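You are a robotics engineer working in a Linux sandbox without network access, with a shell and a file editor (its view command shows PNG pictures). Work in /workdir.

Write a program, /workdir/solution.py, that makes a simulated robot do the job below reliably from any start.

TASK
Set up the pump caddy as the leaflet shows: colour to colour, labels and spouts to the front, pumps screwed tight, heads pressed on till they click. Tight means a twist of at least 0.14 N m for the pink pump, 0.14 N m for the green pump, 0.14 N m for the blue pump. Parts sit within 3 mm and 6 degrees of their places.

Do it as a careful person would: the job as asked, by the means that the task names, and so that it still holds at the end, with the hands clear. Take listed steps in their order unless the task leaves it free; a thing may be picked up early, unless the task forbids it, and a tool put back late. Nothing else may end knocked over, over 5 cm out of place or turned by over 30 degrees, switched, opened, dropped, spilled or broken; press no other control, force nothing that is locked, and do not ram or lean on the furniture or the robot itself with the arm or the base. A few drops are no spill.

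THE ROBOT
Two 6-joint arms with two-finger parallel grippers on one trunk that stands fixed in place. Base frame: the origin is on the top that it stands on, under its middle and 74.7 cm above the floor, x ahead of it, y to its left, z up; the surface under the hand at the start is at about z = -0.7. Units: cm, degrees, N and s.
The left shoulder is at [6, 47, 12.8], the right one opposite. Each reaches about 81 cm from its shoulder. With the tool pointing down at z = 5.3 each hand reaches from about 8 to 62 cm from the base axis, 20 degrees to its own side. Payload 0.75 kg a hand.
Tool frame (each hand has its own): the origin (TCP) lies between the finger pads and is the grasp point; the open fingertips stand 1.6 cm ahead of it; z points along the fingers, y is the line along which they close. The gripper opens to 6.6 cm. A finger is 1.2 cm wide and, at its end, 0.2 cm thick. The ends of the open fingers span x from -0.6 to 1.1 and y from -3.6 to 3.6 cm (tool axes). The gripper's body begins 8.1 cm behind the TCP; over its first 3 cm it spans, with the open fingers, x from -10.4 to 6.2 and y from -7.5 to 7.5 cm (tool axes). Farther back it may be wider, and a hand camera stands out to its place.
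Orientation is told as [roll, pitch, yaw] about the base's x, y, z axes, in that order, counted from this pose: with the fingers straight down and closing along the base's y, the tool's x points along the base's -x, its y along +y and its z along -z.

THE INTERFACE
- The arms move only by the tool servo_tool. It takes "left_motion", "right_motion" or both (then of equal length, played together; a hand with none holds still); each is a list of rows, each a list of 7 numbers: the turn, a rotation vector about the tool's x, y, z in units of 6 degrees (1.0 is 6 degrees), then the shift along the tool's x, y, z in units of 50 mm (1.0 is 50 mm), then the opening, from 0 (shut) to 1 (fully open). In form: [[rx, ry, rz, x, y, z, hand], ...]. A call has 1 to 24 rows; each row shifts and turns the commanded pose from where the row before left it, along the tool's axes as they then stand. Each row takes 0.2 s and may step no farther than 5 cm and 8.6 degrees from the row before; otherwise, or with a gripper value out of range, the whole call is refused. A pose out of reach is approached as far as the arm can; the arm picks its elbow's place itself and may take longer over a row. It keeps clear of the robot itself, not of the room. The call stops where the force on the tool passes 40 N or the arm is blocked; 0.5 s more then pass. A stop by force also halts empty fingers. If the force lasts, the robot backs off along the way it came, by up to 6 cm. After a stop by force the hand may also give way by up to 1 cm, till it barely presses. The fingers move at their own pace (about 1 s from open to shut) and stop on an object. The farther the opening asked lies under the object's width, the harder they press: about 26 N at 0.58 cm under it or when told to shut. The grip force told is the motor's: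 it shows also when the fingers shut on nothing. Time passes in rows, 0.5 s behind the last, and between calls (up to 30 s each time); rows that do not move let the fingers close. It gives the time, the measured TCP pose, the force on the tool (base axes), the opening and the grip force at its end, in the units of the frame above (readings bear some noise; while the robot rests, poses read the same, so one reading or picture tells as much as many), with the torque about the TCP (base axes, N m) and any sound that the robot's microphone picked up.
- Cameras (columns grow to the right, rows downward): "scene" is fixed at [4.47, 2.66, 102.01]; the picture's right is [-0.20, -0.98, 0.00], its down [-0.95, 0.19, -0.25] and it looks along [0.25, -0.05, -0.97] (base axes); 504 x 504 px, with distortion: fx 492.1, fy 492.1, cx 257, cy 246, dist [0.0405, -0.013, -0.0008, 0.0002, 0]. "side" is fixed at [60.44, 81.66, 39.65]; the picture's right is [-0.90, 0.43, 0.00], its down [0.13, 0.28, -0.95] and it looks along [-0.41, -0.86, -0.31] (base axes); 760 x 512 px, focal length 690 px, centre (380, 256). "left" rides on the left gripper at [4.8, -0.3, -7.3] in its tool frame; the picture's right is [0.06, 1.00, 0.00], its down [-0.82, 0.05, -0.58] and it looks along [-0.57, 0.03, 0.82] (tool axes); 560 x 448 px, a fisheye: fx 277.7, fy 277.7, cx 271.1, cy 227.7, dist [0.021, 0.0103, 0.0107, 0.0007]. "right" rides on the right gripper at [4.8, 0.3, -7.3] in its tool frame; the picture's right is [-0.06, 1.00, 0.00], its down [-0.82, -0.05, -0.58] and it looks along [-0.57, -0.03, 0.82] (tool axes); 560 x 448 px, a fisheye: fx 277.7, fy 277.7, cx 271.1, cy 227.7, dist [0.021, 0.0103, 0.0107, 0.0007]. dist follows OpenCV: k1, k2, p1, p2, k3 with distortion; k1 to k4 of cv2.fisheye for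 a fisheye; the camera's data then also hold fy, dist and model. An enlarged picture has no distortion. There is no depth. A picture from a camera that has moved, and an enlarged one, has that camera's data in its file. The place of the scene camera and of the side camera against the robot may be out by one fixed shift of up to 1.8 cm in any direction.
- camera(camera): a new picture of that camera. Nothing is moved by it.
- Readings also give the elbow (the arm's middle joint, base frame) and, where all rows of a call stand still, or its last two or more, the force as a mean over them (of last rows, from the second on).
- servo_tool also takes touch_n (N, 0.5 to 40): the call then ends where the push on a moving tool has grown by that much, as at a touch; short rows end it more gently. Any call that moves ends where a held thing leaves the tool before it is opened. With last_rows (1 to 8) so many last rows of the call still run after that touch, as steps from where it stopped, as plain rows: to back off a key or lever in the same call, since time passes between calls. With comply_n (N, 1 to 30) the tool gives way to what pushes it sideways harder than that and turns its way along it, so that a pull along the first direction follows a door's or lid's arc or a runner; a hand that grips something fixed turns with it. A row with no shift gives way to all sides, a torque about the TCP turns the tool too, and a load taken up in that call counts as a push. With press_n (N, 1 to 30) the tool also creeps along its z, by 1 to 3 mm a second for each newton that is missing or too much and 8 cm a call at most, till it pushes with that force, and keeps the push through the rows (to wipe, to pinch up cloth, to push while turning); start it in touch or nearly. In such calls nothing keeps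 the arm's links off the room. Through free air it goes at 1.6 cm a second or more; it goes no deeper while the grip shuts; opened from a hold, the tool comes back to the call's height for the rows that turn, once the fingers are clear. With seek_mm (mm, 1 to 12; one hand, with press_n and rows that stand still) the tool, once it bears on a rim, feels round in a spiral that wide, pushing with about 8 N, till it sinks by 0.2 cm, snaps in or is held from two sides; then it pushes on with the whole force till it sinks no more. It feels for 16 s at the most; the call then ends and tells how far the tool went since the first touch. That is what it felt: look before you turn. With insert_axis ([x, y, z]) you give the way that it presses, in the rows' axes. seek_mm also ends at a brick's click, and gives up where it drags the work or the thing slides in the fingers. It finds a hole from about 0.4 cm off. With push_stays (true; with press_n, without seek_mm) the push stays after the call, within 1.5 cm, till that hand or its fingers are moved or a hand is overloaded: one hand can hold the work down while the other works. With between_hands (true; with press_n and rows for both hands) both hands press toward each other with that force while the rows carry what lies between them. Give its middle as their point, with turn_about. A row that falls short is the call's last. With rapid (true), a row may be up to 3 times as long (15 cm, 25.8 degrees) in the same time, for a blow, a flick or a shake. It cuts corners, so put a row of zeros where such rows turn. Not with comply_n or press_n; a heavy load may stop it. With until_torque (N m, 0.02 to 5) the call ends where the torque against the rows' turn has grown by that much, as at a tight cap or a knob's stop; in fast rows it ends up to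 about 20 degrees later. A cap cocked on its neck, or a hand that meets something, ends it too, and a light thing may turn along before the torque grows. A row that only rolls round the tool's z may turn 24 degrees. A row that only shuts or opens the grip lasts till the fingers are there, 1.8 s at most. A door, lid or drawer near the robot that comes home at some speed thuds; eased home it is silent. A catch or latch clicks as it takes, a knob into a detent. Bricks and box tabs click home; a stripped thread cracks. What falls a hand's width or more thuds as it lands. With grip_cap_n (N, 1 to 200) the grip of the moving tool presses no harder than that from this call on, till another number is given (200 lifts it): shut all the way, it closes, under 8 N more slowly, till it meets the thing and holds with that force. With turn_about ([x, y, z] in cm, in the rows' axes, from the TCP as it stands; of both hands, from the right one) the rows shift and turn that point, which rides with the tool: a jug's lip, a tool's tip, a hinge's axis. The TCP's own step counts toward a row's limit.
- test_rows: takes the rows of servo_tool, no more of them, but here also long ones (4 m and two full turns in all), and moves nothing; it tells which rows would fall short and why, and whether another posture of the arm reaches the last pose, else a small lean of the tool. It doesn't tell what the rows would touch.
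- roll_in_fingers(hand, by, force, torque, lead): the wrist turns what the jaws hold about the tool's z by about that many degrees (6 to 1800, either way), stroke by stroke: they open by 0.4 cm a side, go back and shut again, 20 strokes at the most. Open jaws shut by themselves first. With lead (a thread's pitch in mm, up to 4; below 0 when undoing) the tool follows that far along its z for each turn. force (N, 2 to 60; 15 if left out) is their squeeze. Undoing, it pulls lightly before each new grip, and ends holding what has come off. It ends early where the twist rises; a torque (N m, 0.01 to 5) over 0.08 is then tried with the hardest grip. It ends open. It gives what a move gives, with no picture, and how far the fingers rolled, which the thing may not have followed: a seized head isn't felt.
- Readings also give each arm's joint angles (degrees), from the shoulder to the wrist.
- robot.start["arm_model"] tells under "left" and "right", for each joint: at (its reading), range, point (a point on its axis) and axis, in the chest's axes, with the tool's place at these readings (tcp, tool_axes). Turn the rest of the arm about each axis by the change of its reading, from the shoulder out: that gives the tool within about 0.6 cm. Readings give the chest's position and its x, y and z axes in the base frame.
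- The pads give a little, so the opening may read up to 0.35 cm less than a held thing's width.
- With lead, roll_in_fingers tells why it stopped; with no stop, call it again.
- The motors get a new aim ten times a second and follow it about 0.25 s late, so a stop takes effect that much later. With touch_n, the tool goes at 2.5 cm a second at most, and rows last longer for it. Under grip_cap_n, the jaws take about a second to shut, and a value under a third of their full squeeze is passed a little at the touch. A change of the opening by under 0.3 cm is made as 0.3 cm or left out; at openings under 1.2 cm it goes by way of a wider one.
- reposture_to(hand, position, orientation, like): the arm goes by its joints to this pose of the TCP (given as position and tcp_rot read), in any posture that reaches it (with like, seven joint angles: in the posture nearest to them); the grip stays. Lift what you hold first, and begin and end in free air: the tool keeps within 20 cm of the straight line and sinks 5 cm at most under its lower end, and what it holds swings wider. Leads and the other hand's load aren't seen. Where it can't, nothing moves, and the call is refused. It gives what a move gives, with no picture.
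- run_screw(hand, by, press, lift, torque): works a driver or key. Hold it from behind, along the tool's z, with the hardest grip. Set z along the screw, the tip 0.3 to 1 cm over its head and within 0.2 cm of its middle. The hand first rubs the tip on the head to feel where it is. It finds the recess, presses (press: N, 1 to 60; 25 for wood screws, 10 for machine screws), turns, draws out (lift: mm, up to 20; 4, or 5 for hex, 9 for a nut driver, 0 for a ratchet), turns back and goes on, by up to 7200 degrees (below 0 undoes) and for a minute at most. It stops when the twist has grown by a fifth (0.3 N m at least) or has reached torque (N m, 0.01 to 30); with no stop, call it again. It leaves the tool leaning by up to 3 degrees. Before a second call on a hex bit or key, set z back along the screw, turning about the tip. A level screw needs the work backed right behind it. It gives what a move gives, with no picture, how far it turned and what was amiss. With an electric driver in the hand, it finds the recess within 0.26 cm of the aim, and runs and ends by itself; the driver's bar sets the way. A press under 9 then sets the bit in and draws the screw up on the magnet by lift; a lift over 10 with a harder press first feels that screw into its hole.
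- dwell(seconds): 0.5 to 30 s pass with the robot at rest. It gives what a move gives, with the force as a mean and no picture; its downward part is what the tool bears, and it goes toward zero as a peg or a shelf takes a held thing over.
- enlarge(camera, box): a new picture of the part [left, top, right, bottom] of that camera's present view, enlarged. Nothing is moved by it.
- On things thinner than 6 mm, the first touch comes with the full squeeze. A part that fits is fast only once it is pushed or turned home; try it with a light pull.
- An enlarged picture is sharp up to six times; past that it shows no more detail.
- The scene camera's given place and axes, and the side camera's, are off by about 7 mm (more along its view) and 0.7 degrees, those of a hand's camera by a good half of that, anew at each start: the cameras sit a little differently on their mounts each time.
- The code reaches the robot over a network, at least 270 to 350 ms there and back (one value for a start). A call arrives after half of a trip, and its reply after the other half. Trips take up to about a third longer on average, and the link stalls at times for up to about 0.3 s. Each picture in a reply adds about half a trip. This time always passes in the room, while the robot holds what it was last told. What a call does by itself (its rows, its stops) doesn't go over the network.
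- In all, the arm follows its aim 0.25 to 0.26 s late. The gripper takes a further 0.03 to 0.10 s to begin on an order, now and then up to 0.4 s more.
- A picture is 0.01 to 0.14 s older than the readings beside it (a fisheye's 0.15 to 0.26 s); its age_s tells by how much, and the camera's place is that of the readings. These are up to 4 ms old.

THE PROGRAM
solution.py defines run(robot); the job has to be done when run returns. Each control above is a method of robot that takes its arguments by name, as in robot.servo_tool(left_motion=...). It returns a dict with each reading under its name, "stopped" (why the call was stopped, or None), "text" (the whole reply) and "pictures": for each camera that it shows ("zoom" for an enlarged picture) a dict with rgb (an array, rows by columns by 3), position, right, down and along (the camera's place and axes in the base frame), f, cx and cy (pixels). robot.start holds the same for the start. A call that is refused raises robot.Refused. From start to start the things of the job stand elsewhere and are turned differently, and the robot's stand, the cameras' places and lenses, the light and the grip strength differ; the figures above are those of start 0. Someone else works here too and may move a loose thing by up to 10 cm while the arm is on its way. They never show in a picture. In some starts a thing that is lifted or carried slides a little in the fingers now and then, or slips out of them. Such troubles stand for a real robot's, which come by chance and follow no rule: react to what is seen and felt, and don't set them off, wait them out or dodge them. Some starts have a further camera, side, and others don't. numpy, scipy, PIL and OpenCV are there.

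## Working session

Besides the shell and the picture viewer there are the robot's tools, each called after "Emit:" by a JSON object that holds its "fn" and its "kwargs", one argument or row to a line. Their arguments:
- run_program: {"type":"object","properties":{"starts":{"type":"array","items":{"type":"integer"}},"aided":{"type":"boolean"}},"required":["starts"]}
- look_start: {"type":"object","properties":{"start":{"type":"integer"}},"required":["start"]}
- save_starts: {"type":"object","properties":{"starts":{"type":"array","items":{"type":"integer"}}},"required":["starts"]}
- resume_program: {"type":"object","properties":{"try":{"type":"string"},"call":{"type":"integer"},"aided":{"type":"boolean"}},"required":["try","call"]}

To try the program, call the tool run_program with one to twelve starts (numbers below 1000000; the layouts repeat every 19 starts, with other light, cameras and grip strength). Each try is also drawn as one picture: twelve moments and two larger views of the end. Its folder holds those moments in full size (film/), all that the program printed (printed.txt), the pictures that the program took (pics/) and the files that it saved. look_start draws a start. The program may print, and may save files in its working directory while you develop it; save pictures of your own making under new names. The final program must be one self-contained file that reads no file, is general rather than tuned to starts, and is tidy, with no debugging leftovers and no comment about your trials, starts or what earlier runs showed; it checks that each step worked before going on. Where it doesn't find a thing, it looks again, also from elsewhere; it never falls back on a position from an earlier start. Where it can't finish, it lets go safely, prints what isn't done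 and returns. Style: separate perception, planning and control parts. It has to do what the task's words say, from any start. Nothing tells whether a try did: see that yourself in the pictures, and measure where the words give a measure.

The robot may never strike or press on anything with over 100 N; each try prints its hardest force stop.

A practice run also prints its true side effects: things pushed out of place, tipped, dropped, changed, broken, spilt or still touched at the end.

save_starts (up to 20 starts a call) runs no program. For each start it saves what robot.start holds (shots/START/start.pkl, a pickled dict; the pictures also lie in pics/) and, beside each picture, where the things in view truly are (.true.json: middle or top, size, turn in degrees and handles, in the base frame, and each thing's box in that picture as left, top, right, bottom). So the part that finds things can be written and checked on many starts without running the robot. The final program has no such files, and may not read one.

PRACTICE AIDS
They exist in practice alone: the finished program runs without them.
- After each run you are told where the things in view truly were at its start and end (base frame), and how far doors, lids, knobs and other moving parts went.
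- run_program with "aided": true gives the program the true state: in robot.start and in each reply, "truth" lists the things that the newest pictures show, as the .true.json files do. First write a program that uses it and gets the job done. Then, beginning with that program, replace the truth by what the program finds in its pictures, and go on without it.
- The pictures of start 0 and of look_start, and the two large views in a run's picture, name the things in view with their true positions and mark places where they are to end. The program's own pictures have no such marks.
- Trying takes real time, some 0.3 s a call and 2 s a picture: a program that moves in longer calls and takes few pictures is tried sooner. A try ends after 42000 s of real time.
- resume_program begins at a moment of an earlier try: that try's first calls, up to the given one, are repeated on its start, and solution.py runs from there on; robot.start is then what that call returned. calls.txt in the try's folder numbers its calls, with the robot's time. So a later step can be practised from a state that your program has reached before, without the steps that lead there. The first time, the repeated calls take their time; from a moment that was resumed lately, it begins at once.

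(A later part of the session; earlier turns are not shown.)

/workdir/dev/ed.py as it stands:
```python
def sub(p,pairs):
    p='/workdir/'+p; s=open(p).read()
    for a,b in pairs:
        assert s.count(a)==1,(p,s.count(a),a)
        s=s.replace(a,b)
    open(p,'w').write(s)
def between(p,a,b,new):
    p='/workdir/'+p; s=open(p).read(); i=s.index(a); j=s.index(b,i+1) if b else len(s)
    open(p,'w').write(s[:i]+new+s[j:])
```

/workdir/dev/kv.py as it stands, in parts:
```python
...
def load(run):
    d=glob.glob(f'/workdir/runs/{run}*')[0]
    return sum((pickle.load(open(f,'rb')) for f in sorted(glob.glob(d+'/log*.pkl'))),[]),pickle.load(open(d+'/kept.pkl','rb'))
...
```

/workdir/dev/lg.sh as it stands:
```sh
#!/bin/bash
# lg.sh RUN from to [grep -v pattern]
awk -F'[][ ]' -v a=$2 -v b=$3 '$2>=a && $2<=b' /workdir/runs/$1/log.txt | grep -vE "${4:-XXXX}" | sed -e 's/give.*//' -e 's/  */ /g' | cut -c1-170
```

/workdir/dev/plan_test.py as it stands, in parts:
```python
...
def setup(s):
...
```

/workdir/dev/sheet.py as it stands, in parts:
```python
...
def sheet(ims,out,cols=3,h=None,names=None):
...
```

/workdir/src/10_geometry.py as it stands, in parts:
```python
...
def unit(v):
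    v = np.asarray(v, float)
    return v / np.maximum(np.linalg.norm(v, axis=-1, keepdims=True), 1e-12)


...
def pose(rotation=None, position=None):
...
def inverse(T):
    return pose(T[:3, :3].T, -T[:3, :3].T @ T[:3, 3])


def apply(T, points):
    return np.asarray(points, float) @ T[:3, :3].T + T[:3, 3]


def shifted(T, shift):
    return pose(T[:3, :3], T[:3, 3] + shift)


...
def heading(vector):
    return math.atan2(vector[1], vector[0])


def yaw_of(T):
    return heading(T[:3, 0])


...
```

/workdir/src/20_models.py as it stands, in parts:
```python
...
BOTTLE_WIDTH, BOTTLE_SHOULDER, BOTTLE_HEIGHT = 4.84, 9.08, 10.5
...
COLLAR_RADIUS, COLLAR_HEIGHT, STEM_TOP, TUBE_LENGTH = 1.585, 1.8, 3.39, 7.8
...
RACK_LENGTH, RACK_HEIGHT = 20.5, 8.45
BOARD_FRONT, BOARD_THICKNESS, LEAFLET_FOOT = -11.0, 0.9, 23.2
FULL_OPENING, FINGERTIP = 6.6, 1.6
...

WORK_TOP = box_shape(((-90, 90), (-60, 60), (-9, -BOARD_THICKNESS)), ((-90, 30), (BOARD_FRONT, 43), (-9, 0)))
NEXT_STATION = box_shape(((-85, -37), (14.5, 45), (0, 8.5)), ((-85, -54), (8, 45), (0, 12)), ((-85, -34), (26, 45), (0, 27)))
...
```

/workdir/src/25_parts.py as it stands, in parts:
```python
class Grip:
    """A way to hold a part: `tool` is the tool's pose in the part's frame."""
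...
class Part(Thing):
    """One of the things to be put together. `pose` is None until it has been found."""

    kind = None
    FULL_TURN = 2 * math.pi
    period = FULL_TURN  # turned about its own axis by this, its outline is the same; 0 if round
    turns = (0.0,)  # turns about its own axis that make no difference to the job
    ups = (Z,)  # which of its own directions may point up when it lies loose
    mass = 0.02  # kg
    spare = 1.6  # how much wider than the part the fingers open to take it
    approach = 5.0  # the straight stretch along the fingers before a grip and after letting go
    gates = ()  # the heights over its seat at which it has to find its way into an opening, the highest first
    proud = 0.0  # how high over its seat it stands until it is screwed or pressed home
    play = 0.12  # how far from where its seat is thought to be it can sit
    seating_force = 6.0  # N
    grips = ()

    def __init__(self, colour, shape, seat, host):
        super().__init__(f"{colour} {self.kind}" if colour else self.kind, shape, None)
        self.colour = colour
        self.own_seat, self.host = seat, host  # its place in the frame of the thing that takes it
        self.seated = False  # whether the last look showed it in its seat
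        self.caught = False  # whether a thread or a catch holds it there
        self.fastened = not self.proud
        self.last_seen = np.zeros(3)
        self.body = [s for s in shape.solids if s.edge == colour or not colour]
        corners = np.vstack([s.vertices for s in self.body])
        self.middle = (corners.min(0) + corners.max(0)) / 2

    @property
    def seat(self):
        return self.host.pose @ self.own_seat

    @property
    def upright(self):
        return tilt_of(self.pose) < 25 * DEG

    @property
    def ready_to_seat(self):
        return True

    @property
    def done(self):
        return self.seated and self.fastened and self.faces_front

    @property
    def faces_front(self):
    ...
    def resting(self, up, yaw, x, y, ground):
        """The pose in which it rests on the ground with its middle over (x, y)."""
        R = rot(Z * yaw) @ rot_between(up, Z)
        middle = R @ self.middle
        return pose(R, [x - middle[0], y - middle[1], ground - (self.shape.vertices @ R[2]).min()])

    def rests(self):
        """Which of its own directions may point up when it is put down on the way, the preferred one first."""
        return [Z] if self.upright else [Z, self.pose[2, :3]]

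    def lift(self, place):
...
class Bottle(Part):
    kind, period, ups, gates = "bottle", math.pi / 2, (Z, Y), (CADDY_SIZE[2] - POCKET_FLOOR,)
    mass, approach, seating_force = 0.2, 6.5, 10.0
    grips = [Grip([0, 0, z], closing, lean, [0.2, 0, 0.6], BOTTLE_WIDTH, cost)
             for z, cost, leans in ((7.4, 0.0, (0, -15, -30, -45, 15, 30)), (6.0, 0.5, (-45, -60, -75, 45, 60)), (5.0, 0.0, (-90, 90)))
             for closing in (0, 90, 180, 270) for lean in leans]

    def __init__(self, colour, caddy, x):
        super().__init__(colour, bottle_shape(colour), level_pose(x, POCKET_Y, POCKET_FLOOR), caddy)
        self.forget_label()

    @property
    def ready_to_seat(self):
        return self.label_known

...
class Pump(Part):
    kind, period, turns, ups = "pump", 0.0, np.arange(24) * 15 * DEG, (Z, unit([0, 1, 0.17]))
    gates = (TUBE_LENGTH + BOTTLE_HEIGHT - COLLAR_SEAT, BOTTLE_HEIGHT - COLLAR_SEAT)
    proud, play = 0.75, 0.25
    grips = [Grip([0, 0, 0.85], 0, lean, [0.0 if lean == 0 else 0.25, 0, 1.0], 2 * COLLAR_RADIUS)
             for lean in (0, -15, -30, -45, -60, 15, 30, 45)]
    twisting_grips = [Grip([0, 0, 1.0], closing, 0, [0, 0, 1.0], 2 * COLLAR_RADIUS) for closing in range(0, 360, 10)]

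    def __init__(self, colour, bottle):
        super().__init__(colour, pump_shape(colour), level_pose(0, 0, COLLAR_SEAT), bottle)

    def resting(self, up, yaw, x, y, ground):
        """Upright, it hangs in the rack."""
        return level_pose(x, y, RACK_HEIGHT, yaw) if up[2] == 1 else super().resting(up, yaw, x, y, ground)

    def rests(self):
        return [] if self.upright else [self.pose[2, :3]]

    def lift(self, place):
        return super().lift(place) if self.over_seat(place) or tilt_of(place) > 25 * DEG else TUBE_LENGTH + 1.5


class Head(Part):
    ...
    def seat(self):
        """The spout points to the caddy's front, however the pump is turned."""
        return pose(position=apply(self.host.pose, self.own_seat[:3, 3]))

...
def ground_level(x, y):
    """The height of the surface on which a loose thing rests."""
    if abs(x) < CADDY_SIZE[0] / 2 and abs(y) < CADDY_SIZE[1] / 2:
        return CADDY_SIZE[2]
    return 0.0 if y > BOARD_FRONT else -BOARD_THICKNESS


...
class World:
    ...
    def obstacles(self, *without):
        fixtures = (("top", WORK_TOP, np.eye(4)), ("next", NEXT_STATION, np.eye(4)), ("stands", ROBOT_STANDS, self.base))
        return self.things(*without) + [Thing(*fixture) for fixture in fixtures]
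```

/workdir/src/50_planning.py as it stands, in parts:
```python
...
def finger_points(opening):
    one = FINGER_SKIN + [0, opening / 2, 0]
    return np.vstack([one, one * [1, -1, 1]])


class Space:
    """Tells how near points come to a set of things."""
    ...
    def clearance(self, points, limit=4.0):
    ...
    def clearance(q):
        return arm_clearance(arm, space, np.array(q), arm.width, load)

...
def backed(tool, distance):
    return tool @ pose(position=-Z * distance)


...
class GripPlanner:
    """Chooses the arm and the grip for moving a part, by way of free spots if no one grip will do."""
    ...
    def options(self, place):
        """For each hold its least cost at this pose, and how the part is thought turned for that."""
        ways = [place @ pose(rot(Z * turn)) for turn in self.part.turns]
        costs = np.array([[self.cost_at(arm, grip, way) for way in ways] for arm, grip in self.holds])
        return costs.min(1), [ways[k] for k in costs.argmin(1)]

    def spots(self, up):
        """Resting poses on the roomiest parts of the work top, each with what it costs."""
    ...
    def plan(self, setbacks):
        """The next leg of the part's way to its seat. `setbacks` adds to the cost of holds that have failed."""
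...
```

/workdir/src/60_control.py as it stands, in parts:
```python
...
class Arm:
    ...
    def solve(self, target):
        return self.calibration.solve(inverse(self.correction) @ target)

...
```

```bash
cd /workdir && ls runs/017_start39 runs/017_start39/film | head -40; ls runs/017_start39/pics | head -20
```

```text
runs/017_start39:
calls.txt
film
film.png
kept.pkl
log.txt
log00.pkl
log01.pkl
pics
printed.txt
solution.py

runs/017_start39/film:
00_0s.png
01_17s.png
02_48s.png
03_71s.png
04_103s.png
05_132s.png
06_168s.png
07_201s.png
08_227s.png
09_247s.png
10_311s.png
11_385s.png
000_left.json
000_left.png
000_right.json
000_right.png
000_scene.json
000_scene.png
000_side.json
000_side.png
006_scene.json
006_scene.png
007_zoom.json
007_zoom.png
008_zoom.json
008_zoom.png
009_scene.json
009_scene.png
010_zoom.json
010_zoom.png
011_zoom.json
011_zoom.png
```

```bash
cd /workdir/dev && python3 kv.py 017_start39 3 600 0 88,89,86; ls ../shots/1/pics; dev=1; ../dev/lg.sh 017_start39 84 89 | head
```

```text
000_left.json
000_left.png
000_left.true.json
000_right.json
000_right.png
000_right.true.json
000_scene.json
000_scene.png
000_scene.true.json
000_side.json
000_side.png
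000_side.true.json
[84 173] fix left sup 0.89 n 196 [ 0.01 -0.03 -0.07 -0.01 -0.16 0.06]
[84 173] measure trough sup 0.99 n 112 [-0.01 0.00 0.07 -0.11 -0.18 -0.13] at [-0.13 -3.31 2.67]
[84 173] inspect trough True True False (array([-0.13, -3.31, 2.67]), '0.1')
[84 173] TROUBLE blue bottle no arm can bring the blue bottle to its place
[89 187] blue bottle cand 0.93 sup 0.97 [-32.43 7.65 2.47] [ 0.02 1.00 -0.01]
[89 187] blue bottle cand 0.80 sup 0.31 [-35.20 8.16 -0.03] [ 0.00 -0.00 1.00]
[89 187] blue bottle side 2 coloured 0.00 facing 0.90
[89 187] TROUBLE blue bottle no arm can bring the blue bottle to its placeTraceback (most recent call last):
  File "/workdir/dev/kv.py", line 24, in <module>
    ims.append(overlay(L,es,3 if int(crop) else 2,int(crop)) if es else np.ascontiguousarray(list(L[c][2]['pictures'].values())[0]['rgb'][...,::-1]))
                                                                                             ~~~~~~~~~~~~~~~~~~~~~~~~~~~~~~~~~~^^^
IndexError: list index out of range
```

```bash
cd /workdir/dev && python3 - <<'E'
from kv import *
L,K=load('017_start39')
im=np.ascontiguousarray(L[88][2]['pictures']['scene']['rgb'][...,::-1]); im2=np.ascontiguousarray(L[89][2]['pictures']['zoom']['rgb'][...,::-1])
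W,arms=setup(1) if 0 else (None,None)
s=L[0][2]['pictures']
sheet([im,im2]+([np.ascontiguousarray(s['side']['rgb'][...,::-1])] if 'side' in s else []),'/workdir/v/a.png',2,700,['scene','zoom','side'])
E
```

```text
(no output)
```

View /workdir/v/a.png

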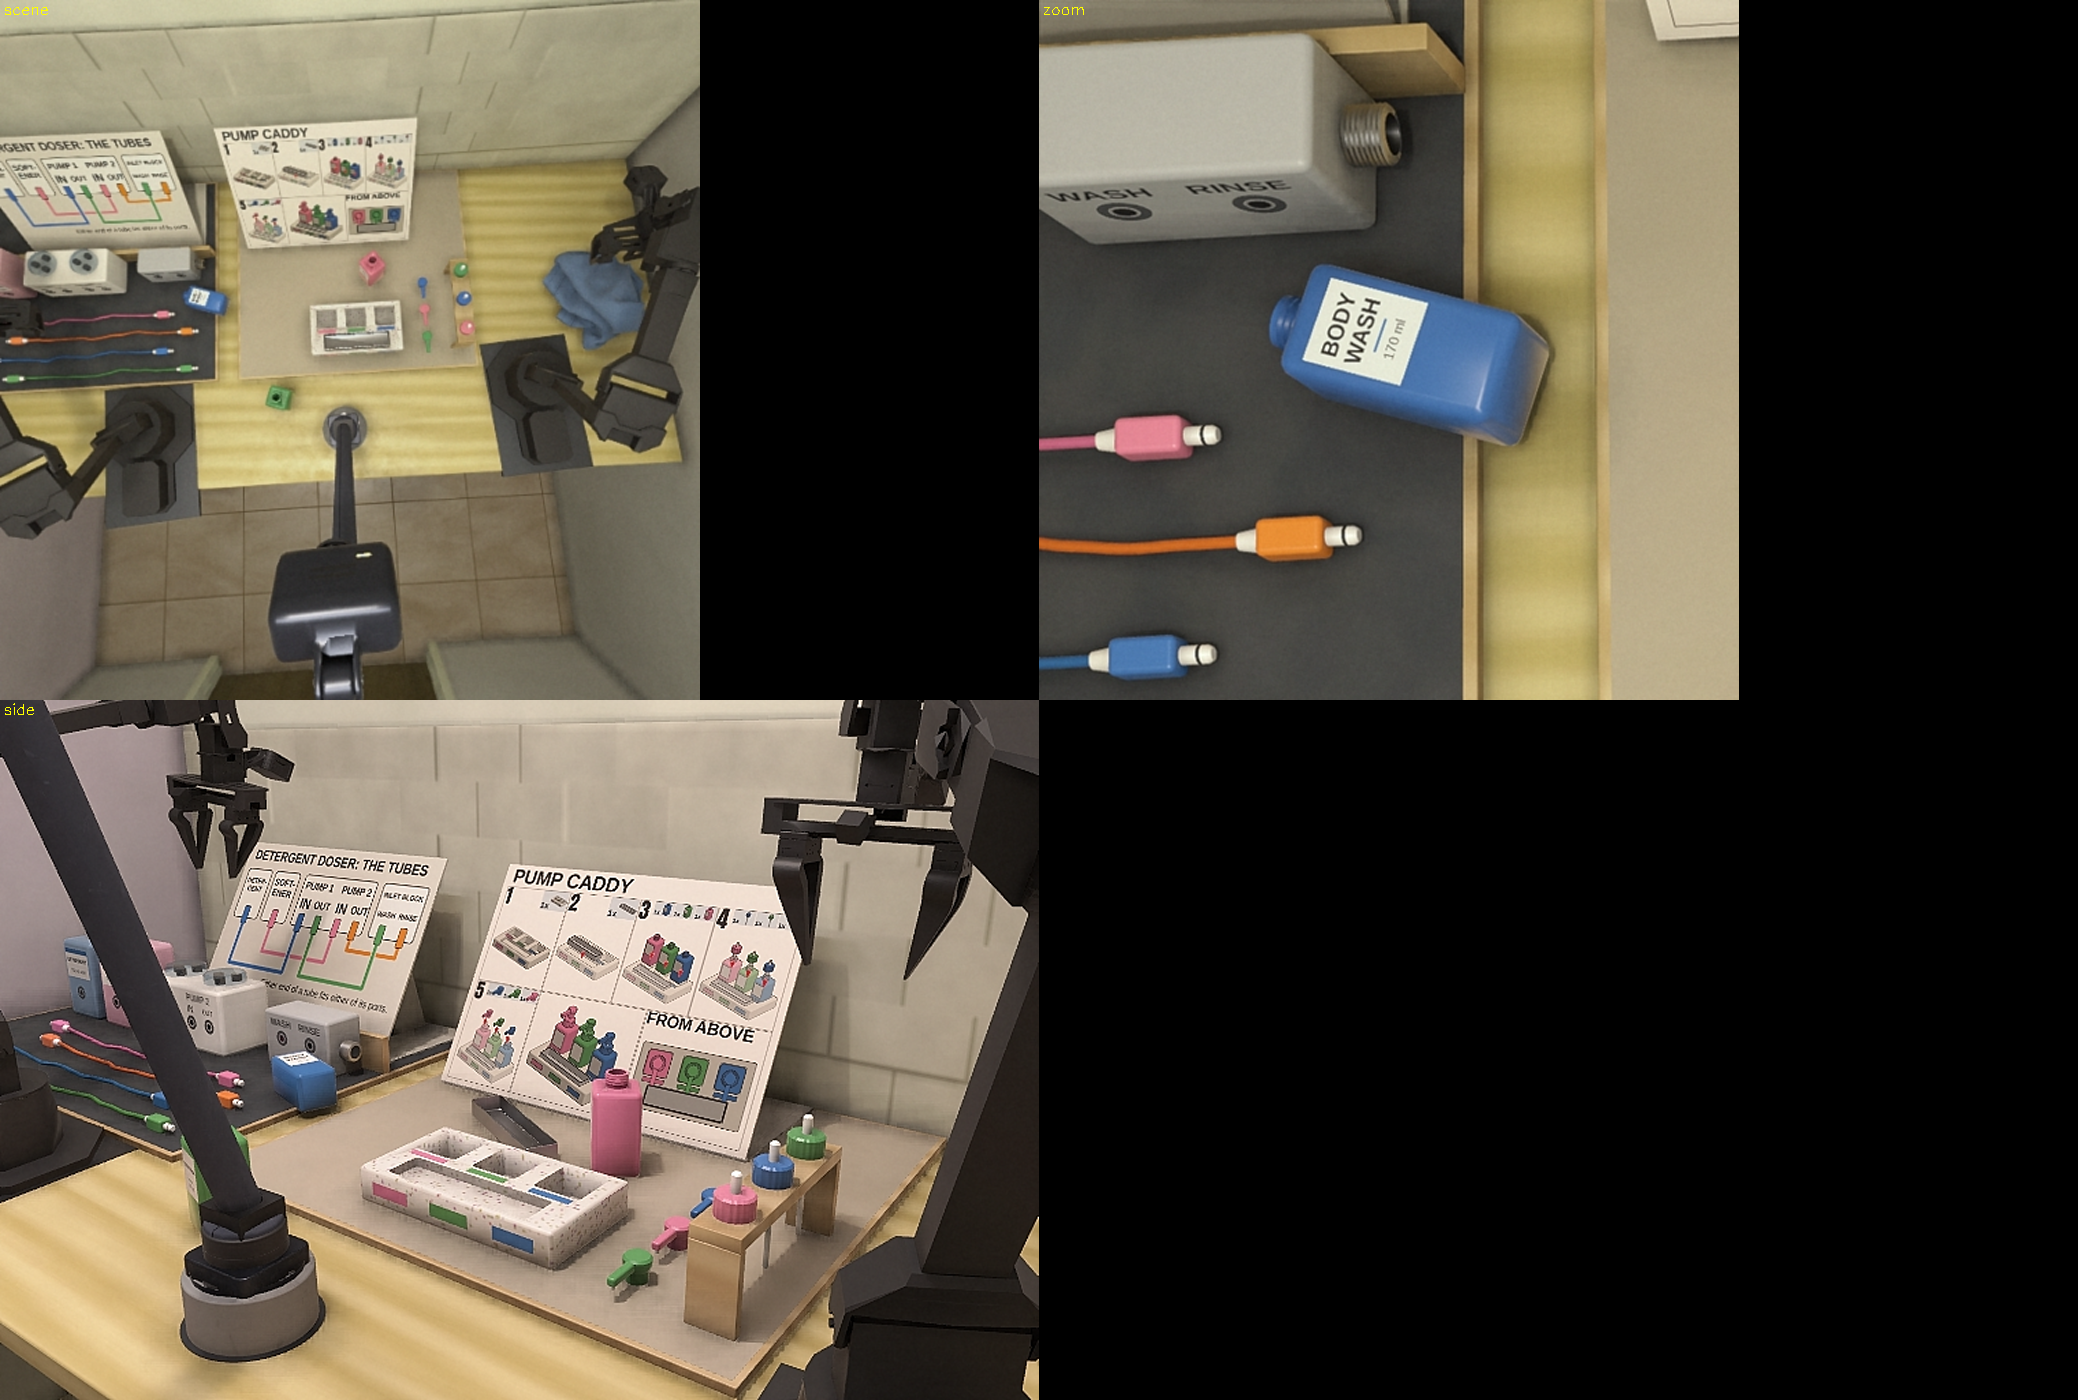

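```bash
cd /workdir/dev && cat rp.py; cat > t26.py <<'E'
from plan_test import *
W,arms=setup(1)
p=W.bottles[2]; print(p.pose, W.base[:3,3], yaw_of(W.base)/DEG)
W.trough.pose=W.trough.seat; W.trough.seated=True
G=GripPlanner(arms,W,p)
takes,_=G.options(p.pose)
for h,t in zip(G.holds,takes):
    if t<1e9: print(h[0].side,h[1].lean,h[1].point,'%.2f'%t)
for up in p.rests(): print(up,sorted({tuple(np.round(apply(pl,p.middle)[:2]).tolist()) for _,pl in G.spots(up)}))
print(G.plan({}))
E
python3 t26.py
```

```text
# replay helpers: rebuild the things of a kept fit
from kv import *
def shape_of(name,width=5.0):
    if name=='caddy': return caddy_shape(COLOURS)
    if name=='trough': return trough_shape()
    if name=='leaflet': return leaflet_shape()
    if name=='rack': return rack_shape()
    if name=='fingers': return fingers_shape(round(width,1))
    c,k=name.split(); return {'bottle':lambda c:bottle_shape(c,True),'pump':pump_shape,'head':head_shape}[k](c)
shape_of=functools.lru_cache(None)(shape_of)
def side_of(L,call): return L[call][1]['camera']
def width_at(L,call):
    s=side_of(L,call)
    for n,k,o in L[call::-1]:
        if s+'_width' in o: return o[s+'_width']
def things_of(L,e):
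    w=width_at(L,e['call']); return [Thing(n,shape_of(n,w if n=='fingers' else 5.0),T,seen=False) for n,T,_ in e['things']]
[[  0.31  -0.00   0.95 -42.36]
 [  0.95   0.00  -0.31  10.61]
 [  0.00   1.00   0.00   2.52]
 [  0.00   0.00   0.00   1.00]] [ -4.04 -24.57  -0.78] 94.0
left 30 [ 0.00  0.00  7.40] 1.29
left -45 [ 0.00  0.00  7.40] 0.59
left 45 [ 0.00  0.00  6.00] 0.33
left 60 [ 0.00  0.00  6.00] 0.23
left -45 [ 0.00  0.00  6.00] 0.60
left -60 [ 0.00  0.00  6.00] 0.08
left -75 [ 0.00  0.00  6.00] 0.03
[ 0.00  0.00  1.00] [(-21.0, 1.0), (-21.0, 7.0), (-16.0, 12.0), (-16.0, 16.0), (-11.0, 16.0), (-6.0, 12.0), (-6.0, 16.0), (9.0, -16.0), (14.0, -16.0), (19.0, -16.0)]
[ 0.00  1.00  0.00] [(-21.0, -5.0), (-21.0, 1.0), (-21.0, 7.0), (-21.0, 12.0), (-16.0, 12.0), (-16.0, 16.0), (-11.0, 12.0), (-11.0, 16.0), (14.0, -16.0), (19.0, -16.0)]
Leg(arm=<dv.Arm object at 0x7f5e6e5e5940>, grip=<dv.Grip object at 0x7f5e6e5d8280>, start=array([[  0.31,  -0.00,   0.95, -42.36],
       [  0.95,   0.00,  -0.31,  10.61],
       [  0.00,   1.00,   0.00,   2.52],
       [  0.00,   0.00,   0.00,   1.00]]), end=array([[  0.50,  -0.87,   0.00,  14.00],
       [  0.87,   0.50,   0.00, -16.00],
       [  0.00,   0.00,   1.00,  -0.90],
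       [  0.00,   0.00,   0.00,   1.00]]), cost=np.float64(4.146602185603924), final=np.False_)
```

```bash
cd /workdir/dev && cat > t26.py <<'E'
from plan_test import *
W,arms=setup(1)
p=W.bottles[2]; m=pose(position=apply(p.pose,p.middle)); p.pose=m@pose(rot(Z*math.pi))@inverse(m)@p.pose; print(p.pose[:3,3])
W.trough.pose=W.trough.seat; W.trough.seated=True
G=GripPlanner(arms,W,p)
takes,_=G.options(p.pose)
for (a,g),t in zip(G.holds,takes):
    tool=p.pose@g.tool
    if a.side=='left' and tool[2,2]<-.2:
        qs=[a.solve(T) for T in (tool,backed(tool,6.5),shifted(tool,2*Z))]
        print(g.lean,g.point[2],'%.2f'%t,qs[0],qs[1],'%.2f %.2f'%(G.space.clearance(apply(tool,finger_points(6.44))),G.space.clearance(apply(tool,BODY_SKIN))))
print(G.plan({}))
E
python3 t26.py 2>&1 | tail -20
```

```text
[-32.37   7.36   2.52]
15 7.4 inf [  -6.38   34.81  112.38   58.21   91.76 -151.55] [ -14.01   35.99  104.28   52.35   99.40 -148.44] -3.91 -5.81
30 7.4 inf [  -3.54   26.04  115.16   52.26   81.01 -145.12] [ -10.82   25.07  107.87   46.67   90.14 -142.08] -3.84 -4.15
-15 7.4 inf [ -6.53  35.49 112.16  58.12  91.66  28.01] [-14.13  36.63 104.06  52.24  99.28  31.18] -3.90 -5.81
-30 7.4 inf [ -3.82  26.67 114.97  52.16  80.95  34.40] [-11.07  25.68 107.69  46.55  90.05  37.49] -4.22 -3.80
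-45 7.4 inf [   0.79   18.76  117.27   44.35   70.69   43.26] [ -5.68  15.70 110.63  39.36  81.16  46.18] -3.41 -3.83
45 6.0 inf [   3.34   17.57  118.51   45.67   69.33 -135.43] [  -3.37   14.22  112.24   40.43   79.80 -132.46] -2.87 -2.23
60 6.0 inf [  10.13   11.57  119.67   34.19   60.40 -122.23] [   4.95    6.46  113.74   30.13   71.98 -119.71] -2.40 -0.37
-45 6.0 inf [   2.89   18.11  118.40   45.62   69.32   44.00] [ -3.78  14.74 112.13  40.35  79.76  47.01] -2.97 -2.53
-60 6.0 inf [   9.55   11.95  119.62   34.20   60.43   57.10] [   4.39    6.83  113.69   30.12   71.99   59.66] -2.65 -1.45
-75 6.0 inf [  17.77    8.19  119.95   18.55   54.45   74.54] [  14.94    1.96  114.10   16.28   66.69   76.05] -1.80 0.16
90 5.0 inf [ 29.18   7.57 119.03  -0.06  53.41 -82.83] [ 29.18   1.19 113.01  -0.06  65.80 -82.84] -0.11 2.12
-90 5.0 inf [  28.49    7.48  119.15    0.05   53.37   96.41] [  28.49    1.10  113.13    0.04   65.77   96.43] -0.58 2.12
Traceback (most recent call last):
  File "/workdir/dev/t26.py", line 12, in <module>
    print(G.plan({}))
          ~~~~~~^^^^
  File "/workdir/src/50_planning.py", line 236, in plan
    raise Trouble(f"no arm can bring the {part.name} to its place")
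dv.Trouble: no arm can bring the blue bottle to its place
```

```bash
cd /workdir && for s in 42 50; do grep -B7 -A1 "fingers met" runs/017_start$s/log.txt | cut -c1-170; echo; done; grep -B3 -A6 "no arm" runs/017_start53/log.txt | cut -c1-170; grep "trough cand" runs/017_start53/log.txt
```

```text
[505 973] inserted pink head True False [-7.20  2.66 13.10]
[509 984] fix left sup 0.59 n 45 [ 0.00 -0.01 -0.02 -0.05  0.01 -0.01]
[509 984] measure pink head sup 1.00 n 39 [ 0.01 -0.02  0.01 -0.02  0.00 -0.17] at [-7.19  2.64 13.11]
[511 986] fix left sup 0.65 n 49 [ 0.00 -0.01 -0.02 -0.08  0.01 -0.00]
[511 986] measure pink head sup 0.98 n 44 [-0.00  0.00 -0.01 -0.04 -0.00 -0.01] at [-7.19  2.64 13.10]
[512 989] push left [-0.09 -0.06 -0.41 -0.21  0.23  0.03] F [0.8, -1.0, 3.7] w 3.74
[513 991] push left [-0.08 -0.06 -0.52 -0.20  0.21  0.02] F [3.7, -3.8, 2.9] w 3.74
[513 991] TROUBLE pink head the fingers met something on their way to the pink head
[522 1011] fix left sup 0.61 n 45 [ 0.02 -0.01 -0.02 -0.10 -0.03 -0.01]

[136 258] LEG pink bottle left lean 0 at [ 0.00  0.00  7.40] cost 2.99 False [-21.00   1.00   0.00]
[138 266] fix left sup 0.89 n 66 [ 0.02  0.02  0.00  0.13  0.11  0.05]
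[138 266] measure pink bottle sup 0.91 n 107 [ 0.06  0.24 -0.07  0.06  0.06  0.71] at [-28.52  18.62  -0.08]
[140 269] fix left sup 0.88 n 68 [ 0.01 -0.00  0.02  0.03  0.00  0.02]
[140 269] measure pink bottle sup 0.90 n 120 [ 0.00  0.02 -0.01  0.06  0.03  0.04] at [-28.52  18.64  -0.08]
[141 272] push left [-0.08 -0.26 -0.32 -0.07  0.17  0.08] F [2.6, -1.5, 3.4] w 6.42
[142 274] push left [-0.06 -0.23 -0.44 -0.26  0.29 -0.03] F [5.7, -3.3, 2.1] w 6.42
[142 274] TROUBLE pink bottle the fingers met something on their way to the pink bottle
[147 285] LEG pink bottle left lean 15 at [ 0.00  0.00  7.40] cost 3.06 False [-21.00   1.00   0.00]

[45 81] fix right sup 0.92 n 276 [-0.07 -0.00  0.06 -0.10  0.10  0.10]
[48 88] fix right sup 0.90 n 299 [-0.01 -0.01  0.05  0.03  0.05 -0.03]
[48 88] calib [-0.22 -0.37 -0.69  0.53  2.44 -1.12  0.00  0.06 -0.01 -0.12 -0.15  0.00] [-0.24  0.50 -0.21 -0.00  0.00 -0.00] [ 0.51 -0.45  0.21  0.00 -0.00  0.00]
[48 88] TROUBLE trough no arm can bring the trough to its place
[54 100] green pump cand 0.81 sup 0.00 [ 29.70  15.13   1.56] [ 0.00  0.99  0.17]
[54 100] green pump cand 0.75 sup 0.97 [ 25.45  11.02   8.44] [ 0.00 -0.00  1.00]
[55 100] trough cand 0.80 sup 0.13 [ 45.69 -11.65  -0.95] [-0.00 -0.00  1.00]
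[56 100] trough cand 0.71 sup 0.95 [10.11 18.38 -0.08] [-0.00 -0.00  1.00]
[57 100] trough cand 0.74 sup 0.08 [-41.00  12.53  -0.02] [-0.00  0.00  1.00]
[58 100] trough cand 0.52 sup 0.10 [ -7.25 -22.87  -0.92] [-0.00 -0.00  1.00]
[17 8] trough cand 0.71 sup 0.23 [10.20 18.85 -0.16] [ 0.00 -0.00  1.00]
[18 8] trough cand 0.83 sup 0.49 [ 50.94 -22.99  -0.79] [-0.00 -0.00  1.00]
[19 8] trough cand 0.76 sup 0.04 [-50.18   9.98   0.01] [ 0.00 -0.00  1.00]
[20 8] trough cand 0.52 sup 0.10 [ -7.07 -22.60  -0.91] [ 0.00  0.00  1.00]
[55 100] trough cand 0.80 sup 0.13 [ 45.69 -11.65  -0.95] [-0.00 -0.00  1.00]
[56 100] trough cand 0.71 sup 0.95 [10.11 18.38 -0.08] [-0.00 -0.00  1.00]
[57 100] trough cand 0.74 sup 0.08 [-41.00  12.53  -0.02] [-0.00  0.00  1.00]
[58 100] trough cand 0.52 sup 0.10 [ -7.25 -22.87  -0.92] [-0.00 -0.00  1.00]
```

```bash
cd /workdir && grep -H "TROUBLE" runs/01[5-7]_*/log.txt | grep -v "no arm can\|start44.*not where" | sed -e 's|runs/||; s|/log.txt||' | cut -c1-150; grep -l "left the tool" runs/*/calls.txt runs/*/printed.txt 2>/dev/null
```

```text
015_start0:[53 115] TROUBLE trough the fingers met something on their way to the trough
015_start0:[87 180] TROUBLE trough the fingers met something on their way to the trough
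015_start0:[100 207] TROUBLE trough the fingers did not close on the trough
015_start0:[113 233] TROUBLE trough the fingers did not close on the trough
015_start0:[125 258] TROUBLE trough the fingers did not close on the trough
015_start0:[141 296] TROUBLE trough the fingers did not close on the trough
015_start0:[151 319] TROUBLE trough a move of the left arm was refused: 180264038.1875 is not a number from -30 to 30
015_start0:[163 362] TROUBLE trough the fingers did not close on the trough
015_start0:[176 388] TROUBLE trough the fingers did not close on the trough
015_start0:[191 416] TROUBLE trough the fingers did not close on the trough
015_start0:[203 442] TROUBLE trough the fingers did not close on the trough
015_start0:[219 479] TROUBLE trough the fingers did not close on the trough
015_start0:[266 573] TROUBLE blue bottle a move of the right arm was refused: -4060.366081732 is not a number from -30 to 30
015_start0:[313 658] TROUBLE green bottle a move of the left arm was refused: row 1 steps farther than a row can; nothing moved
015_start0:[364 752] TROUBLE pink bottle a move of the left arm was refused: row 1 steps farther than a row can; nothing moved
015_start2:[57 110] TROUBLE trough a move of the right arm was refused: row 1 steps farther than a row can; nothing moved
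016_start0:[89 188] TROUBLE blue bottle the left arm was stopped on its way: stopped in row 24 (left hand): the held thing left the tool; the commande
016_start0:[160 314] TROUBLE pink bottle the left arm was stopped on its way: stopped in row 5 (left hand): the held thing left the tool; the commande
016_start0:[517 988] TROUBLE pink head the fingers met something on their way to the pink head
016_start0:[528 1012] TROUBLE pink head the fingers met something on their way to the pink head
016_start4:[281 557] TROUBLE green pump no arm gets at the green pump in its place
016_start4:[286 567] TROUBLE green pump no arm gets at the green pump in its place
016_start4:[287 567] TROUBLE green pump no arm gets at the green pump in its place
016_start4:[288 567] TROUBLE green pump no arm gets at the green pump in its place
016_start4:[289 567] TROUBLE green pump no arm gets at the green pump in its place
016_start4:[290 567] TROUBLE green pump no arm gets at the green pump in its place
016_start4:[376 736] TROUBLE green pump no arm gets at the green pump in its place
016_start4:[380 744] TROUBLE green pump no arm gets at the green pump in its place
016_start4:[381 744] TROUBLE green pump no arm gets at the green pump in its place
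016_start4:[382 744] TROUBLE green pump no arm gets at the green pump in its place
016_start4:[383 744] TROUBLE green pump no arm gets at the green pump in its place
016_start4:[384 744] TROUBLE green pump no arm gets at the green pump in its place
016_start4:[394 772] TROUBLE green pump no arm gets at the green pump in its place
016_start4:[398 781] TROUBLE green pump no arm gets at the green pump in its place
016_start4:[399 781] TROUBLE green pump no arm gets at the green pump in its place
016_start4:[400 781] TROUBLE green pump no arm gets at the green pump in its place
016_start4:[401 781] TROUBLE green pump no arm gets at the green pump in its place
016_start4:[402 781] TROUBLE green pump no arm gets at the green pump in its place
017_start42:[513 991] TROUBLE pink head the fingers met something on their way to the pink head
017_start43:[175 350] TROUBLE pink bottle the left hand was stopped: stopped in row 4 (left hand): the held thing left the tool; the commanded pose is
017_start44:[90 171] TROUBLE blue bottle the left arm was stopped on its way: stopped in row 14 (left hand): the held thing left the tool; the command
017_start45:[146 286] TROUBLE pink bottle the left arm was stopped on its way: stopped in row 5 (left hand): the held thing left the tool; the command
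017_start48:[50 109] TROUBLE trough the trough is not where it was
017_start48:[69 143] TROUBLE trough the right arm was stopped on its way: stopped in row 5 (right hand): the held thing left the tool; the commanded p
017_start48:[218 436] TROUBLE pink bottle the left arm was stopped on its way: stopped in row 17 (left hand): the held thing left the tool; the comman
017_start48:[467 897] TROUBLE blue pump the blue pump is not where it was
017_start48:[480 916] TROUBLE blue pump the blue pump is not where it was
017_start48:[492 934] TROUBLE blue pump the blue pump is not where it was
017_start48:[504 953] TROUBLE blue pump the blue pump is not where it was
017_start48:[516 971] TROUBLE blue pump the blue pump is not where it was
017_start48:[528 989] TROUBLE blue pump the blue pump is not where it was
017_start48:[540 1008] TROUBLE blue pump the blue pump is not where it was
017_start48:[552 1027] TROUBLE blue pump the blue pump is not where it was
017_start48:[564 1044] TROUBLE blue pump the blue pump is not where it was
017_start48:[576 1063] TROUBLE blue pump the blue pump is not where it was
017_start50:[142 274] TROUBLE pink bottle the fingers met something on their way to the pink bottle
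runs/016_start0/printed.txt
runs/017_start43/printed.txt
runs/017_start44/printed.txt
runs/017_start45/printed.txt
runs/017_start48/printed.txt
```

```bash
cd /workdir && cp -r src bak/src_017 && cd dev && cat > e1.py <<'E'
from ed import *
sub('src/25_parts.py',[
('''    ups = (Z,)  # which of its own directions may point up when it lies loose
''','''    ups = (Z,)  # which of its own directions mostly point up when it lies loose
    flanks = ()  # which ones may point up when it is laid down on the way to being set upright
'''),
('''    play = 0.12  #''','''    clings = False  # whether it is apt to stay on a finger that has let go of it
    play = 0.12  #'''),
('''    @property
    def ready_to_seat(self):
        return True
''','''    @property
    def all_ups(self):
        """Directions of its own, evenly spread, that stand for all the ways in which it can lie askew."""
        return [rot(Z * turn) @ rot(X * tilt) @ Z for tilt in np.linspace(0, math.pi, 9)
                for turn in np.linspace(0, self.period, max(1, round(2.5 * self.period * math.sin(tilt))), endpoint=False)]

    @property
    def ready_to_seat(self):
        return True
'''),
('''        return [Z] if self.upright else [Z, self.pose[2, :3]]
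''','''        return [Z] + ([] if self.upright else sorted(self.flanks, key=lambda up: -up @ self.pose[2, :3])[:2])
'''),
('''    mass, approach, seating_force = 0.2, 6.5, 10.0
    grips = [Grip([0, 0, z], closing, lean, [0.2, 0, 0.6], BOTTLE_WIDTH, cost)
             for z, cost, leans in ((7.4, 0.0, (0, -15, -30, -45, 15, 30)), (6.0, 0.5, (-45, -60, -75, 45, 60)), (5.0, 0.0, (-90, 90)))
             for closing in (0, 90, 180, 270) for lean in leans]
''','''    flanks, mass, approach, seating_force = (X, Y, -X, -Y), 0.2, 6.5, 10.0
    grips = [Grip([0, 0, height], closing, lean, [0.2, 0, FINGERTIP - depth], BOTTLE_WIDTH, cost)
             for height, depth, cost, leans in ((7.4, 1.0, 0.0, (0, -15, -30, -45, 15, 30)),
                                                (6.0, 1.0, 0.5, (-45, -60, -75, 45, 60)),
                                                (5.0, 1.0, 0.0, (-90, 90)),
                                                (2.8, 1.0, 1.0, (-90, 90, -115, 115)),
                                                (5.5, -0.2, 2.0, (-60, -90, 60, 90)),
                                                (4.5, -1.35, 6.0, (-90, 90)))
             for closing in (0, 90, 180, 270) for lean in leans]
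'''),
('''    proud, play = 0.75, 0.25
    grips = [Grip([0, 0, 0.85], 0, lean, [0.0 if lean == 0 else 0.25, 0, 1.0], 2 * COLLAR_RADIUS)
             for lean in (0, -15, -30, -45, -60, 15, 30, 45)]
''','''    flanks, proud, play, clings = ups[1:], 0.75, 0.25, True
    grips = [Grip([0, 0, 0.85], 0, lean, [0.0 if lean == 0 else 0.25, 0, 1.0], 2 * COLLAR_RADIUS)
             for lean in (0, -15, -30, -45, -60, -85, 15, 30, 45, 60, 85)]
'''),
('''        return [] if self.upright else [self.pose[2, :3]]
''','''        return super().rests()[1:]
'''),
('''    return 0.0 if y > BOARD_FRONT else -BOARD_THICKNESS''','''    return 0.0 if y > BOARD_FRONT and x < BOARD_END else -BOARD_THICKNESS'''),
])
sub('src/20_models.py',[('BOARD_FRONT, BOARD_THICKNESS, LEAFLET_FOOT = -11.0, 0.9, 23.2','BOARD_FRONT, BOARD_END, BOARD_THICKNESS, LEAFLET_FOOT = -11.0, 30.0, 0.9, 23.2'),
('((-90, 30), (BOARD_FRONT, 43), (-9, 0))','((-90, BOARD_END), (BOARD_FRONT, 43), (-9, 0))')])
E
python3 e1.py && python3 t26.py 2>&1 | tail -8; cat > t27.py <<'E'
# random dropped poses: does the planner find a way?
from plan_test import *
kind,seed,N=sys.argv[1],int(sys.argv[2]),int(sys.argv[3]); rng=np.random.default_rng(seed); fails=0
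for n in range(N):
    s=rng.integers(19); W,arms=setup(s)
    step={'t':0,'b':1,'e':1,'p':2,'h':3,'u':3}[kind]
    for q in sum(W.steps[:step],[]): q.pose=q.seat; q.seated=True
    p=W.steps[step][rng.integers(len(W.steps[step]))]
    for q in W.steps[step]:
        if q is not p and (q.seat[0,3]>p.seat[0,3])==(step==1): q.pose=q.seat; q.seated=True
    sp=Space(W.obstacles(p))
    while 1:
        x,y=(rng.uniform(-42,18),rng.uniform(-18,22)) if step<2 else (rng.uniform(-15,28),rng.uniform(-10,16))
        up={'t':Z,'b':Y,'e':unit([1,1,0]),'p':p.ups[-1],'h':p.flanks[rng.integers(2)] if kind=='h' else 0,'u':-Z}[kind]
        p.pose=p.resting(up,rng.uniform(0,6.3),x,y,ground_level(x,y))
        if sp.clearance(apply(p.pose,p.shape.skin))>-0.05: break
    txt='L%d %s (%.0f,%.0f) yaw %.0f: '%(s,p.name,x,y,heading(p.pose[:3,2 if kind in 'bep' else 1])/DEG); t0=time.time()
    for k in range(5):
        p.label_known=p.upright
        try: leg=GripPlanner(arms,W,p).plan({})
        except Trouble as t: txt+='FAIL'; fails+=1; break
        txt+='%s%d@%.1f/%.1f%s'%(leg.arm.side[0].upper(),leg.grip.lean,leg.grip.point[2],leg.cost,'' if leg.final else '>(%d,%d)'%tuple(leg.end[:2,3])); p.pose=leg.end
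        if leg.final: break
    if 'FAIL' in txt or k>1 or len(sys.argv)>4: print(txt,'%.0fs'%(time.time()-t0),flush=True)
print('fails',fails,'of',N)
E
(python3 t27.py b 1 30 | grep -v missing > /tmp/b.txt & python3 t27.py e 2 30 | grep -v missing > /tmp/e.txt; wait); cat /tmp/b.txt /tmp/e.txt
```

```text
-90 4.5 0.35 [  29.33    4.98  117.14    0.05   57.88   97.26] [ 29.33  -0.47 110.20   0.04  70.27  97.27] 0.20 4.00
Leg(arm=<dv.Arm object at 0x7ff8826897f0>, grip=<dv.Grip object at 0x7ff882679320>, start=array([[ -0.31,   0.00,  -0.95, -32.37],
       [ -0.95,  -0.00,   0.31,   7.36],
       [  0.00,   1.00,   0.00,   2.52],
       [  0.00,   0.00,   0.00,   1.00]]), end=array([[  0.00,  -0.00,   1.00, -26.25],
       [  1.00,   0.00,  -0.00,  12.00],
       [  0.00,   1.00,   0.00,   2.42],
       [  0.00,   0.00,   0.00,   1.00]]), cost=np.float64(9.57799222858807), final=np.False_)
L1 pink bottle (-32,21) yaw 96: FAIL 7s
L14 blue bottle (-40,3) yaw 76: L-90@5.0/7.8>(-21,16)R30@7.4/4.7>(14,-16)R0@7.4/0.0 9s
L15 pink bottle (-1,13) yaw -21: R90@2.8/10.4>(4,15)L45@6.0/4.0>(-21,1)L0@7.4/0.1 11s
L11 pink bottle (-42,8) yaw 170: L-90@4.5/10.6>(-18,-3)L45@6.0/4.0>(-21,1)L0@7.4/0.0 9s
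L11 blue bottle (-29,18) yaw -84: L-90@2.8/9.5>(-11,12)R45@6.0/4.1>(19,-16)R0@7.4/0.0 8s
fails 1 of 30
L6 green bottle (-26,8) yaw 68: L-90@5.5/9.8>(-16,-1)L45@6.0/4.2>(-21,1)L0@7.4/0.0 8s
L4 pink bottle (-16,9) yaw 18: L-90@5.5/9.6>(-16,4)L45@6.0/4.1>(-21,1)L0@7.4/0.0 9s
L9 blue bottle (-11,6) yaw 176: R-90@5.5/8.5>(24,-16)R-45@7.4/4.1>(4,16)R0@7.4/0.0 8s
L4 green bottle (-40,10) yaw 30: L-90@5.5/10.2>(-21,6)L-45@7.4/4.1>(-6,16)L-15@7.4/0.2 9s
L5 blue bottle (-6,13) yaw 12: FAIL 5s
L10 pink bottle (-24,19) yaw 148: FAIL 7s
L4 blue bottle (-28,-15) yaw 134: L-90@4.5/12.3>(-15,18)R45@6.0/4.0>(14,-16)R0@7.4/0.0 8s
fails 2 of 30
```

```bash
cd /workdir && grep -E "LEG|gripped" runs/017_start47/log.txt | head -12 | cut -c1-140
```

```text
[46 96] LEG trough right lean -15 at [-2.50  0.00  2.00] cost 0.40 True [ 0.00 -3.43  2.60]
[56 117] gripped trough 3.72 26.0
[80 153] LEG blue bottle left lean -60 at [ 0.00  0.00  6.00] cost 4.32 False [  4.00  16.00   0.00]
[89 176] gripped blue bottle 4.74 25.5
[113 224] LEG blue bottle right lean 0 at [ 0.00  0.00  7.40] cost 0.06 True [ 7.20  2.65  0.80]
[120 238] gripped blue bottle 4.74 25.3
[142 278] LEG green bottle left lean -15 at [ 0.00  0.00  7.40] cost 0.32 True [ 0.00  2.65  0.80]
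[150 296] gripped green bottle 4.71 25.8
[169 327] LEG pink bottle left lean 0 at [ 0.00  0.00  7.40] cost 0.29 True [-7.20  2.65  0.80]
[176 342] gripped pink bottle 4.74 25.8
[199 381] LEG pink pump right lean -15 at [ 0.00  0.00  0.85] cost 0.67 True [-7.27  2.65 10.05]
[209 402] gripped pink pump 3.1 25.8
```

```bash
cd /workdir/dev && ./lg.sh 017_start47 80 94 "fix" | cut -c1-130; python3 kv.py 017_start47 3 480 0 83,85,90
```

```text
[80 153] measure trough sup 0.87 n 97 [-0.02 0.00 -0.02 0.01 0.15 -0.15] at [ 0.10 -3.38 2.58]
[80 153] inspect trough True True False (array([ 0.10, -3.38, 2.58]), '-179.9')
[80 153] LEG blue bottle left lean -60 at [ 0.00 0.00 6.00] cost 4.32 False [ 4.00 16.00 0.00]
[84 166] measure blue bottle sup 0.97 n 138 [-0.18 -0.22 -0.11 0.56 2.02 -0.20] at [-32.67 -6.15 2.36]
[86 169] measure blue bottle sup 0.97 n 149 [ 0.02 0.01 0.08 0.39 -0.46 0.04] at [-32.66 -6.14 2.44]
[87 172] push left [-0.06 0.01 0.04 0.02 -0.01 -0.47] F [1.9, 0.4, 4.4] w 6.6
[88 174] push left [-0.06 -0.04 0.02 -0.02 0.01 -0.50] F [3.2, 1.1, 3.6] w 6.6
[88 174] settled 0 [-0.06 -0.04 0.02 -0.02 0.01 -0.50]
[89 176] gripped blue bottle 4.74 25.5
[90 176] measure blue bottle sup 0.96 n 138 [ 0.01 -0.00 -0.11 -0.12 -0.87 0.18] at [-32.63 -6.12 2.35]
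[94 190] measure blue bottle sup 0.86 n 120 [ 0.02 -0.01 -0.00 -0.03 0.02 -0.42] at [ 3.89 15.98 2.50]Traceback (most recent call last):
  File "/workdir/dev/kv.py", line 24, in <module>
    ims.append(overlay(L,es,3 if int(crop) else 2,int(crop)) if es else np.ascontiguousarray(list(L[c][2]['pictures'].values())[0]['rgb'][...,::-1]))
                                                                                             ~~~~~~~~~~~~~~~~~~~~~~~~~~~~~~~~~~^^^
IndexError: list index out of range
```

```bash
cd /workdir/dev && python3 kv.py 017_start47 3 480 0 84,86,90
```

```text
(no output)
```

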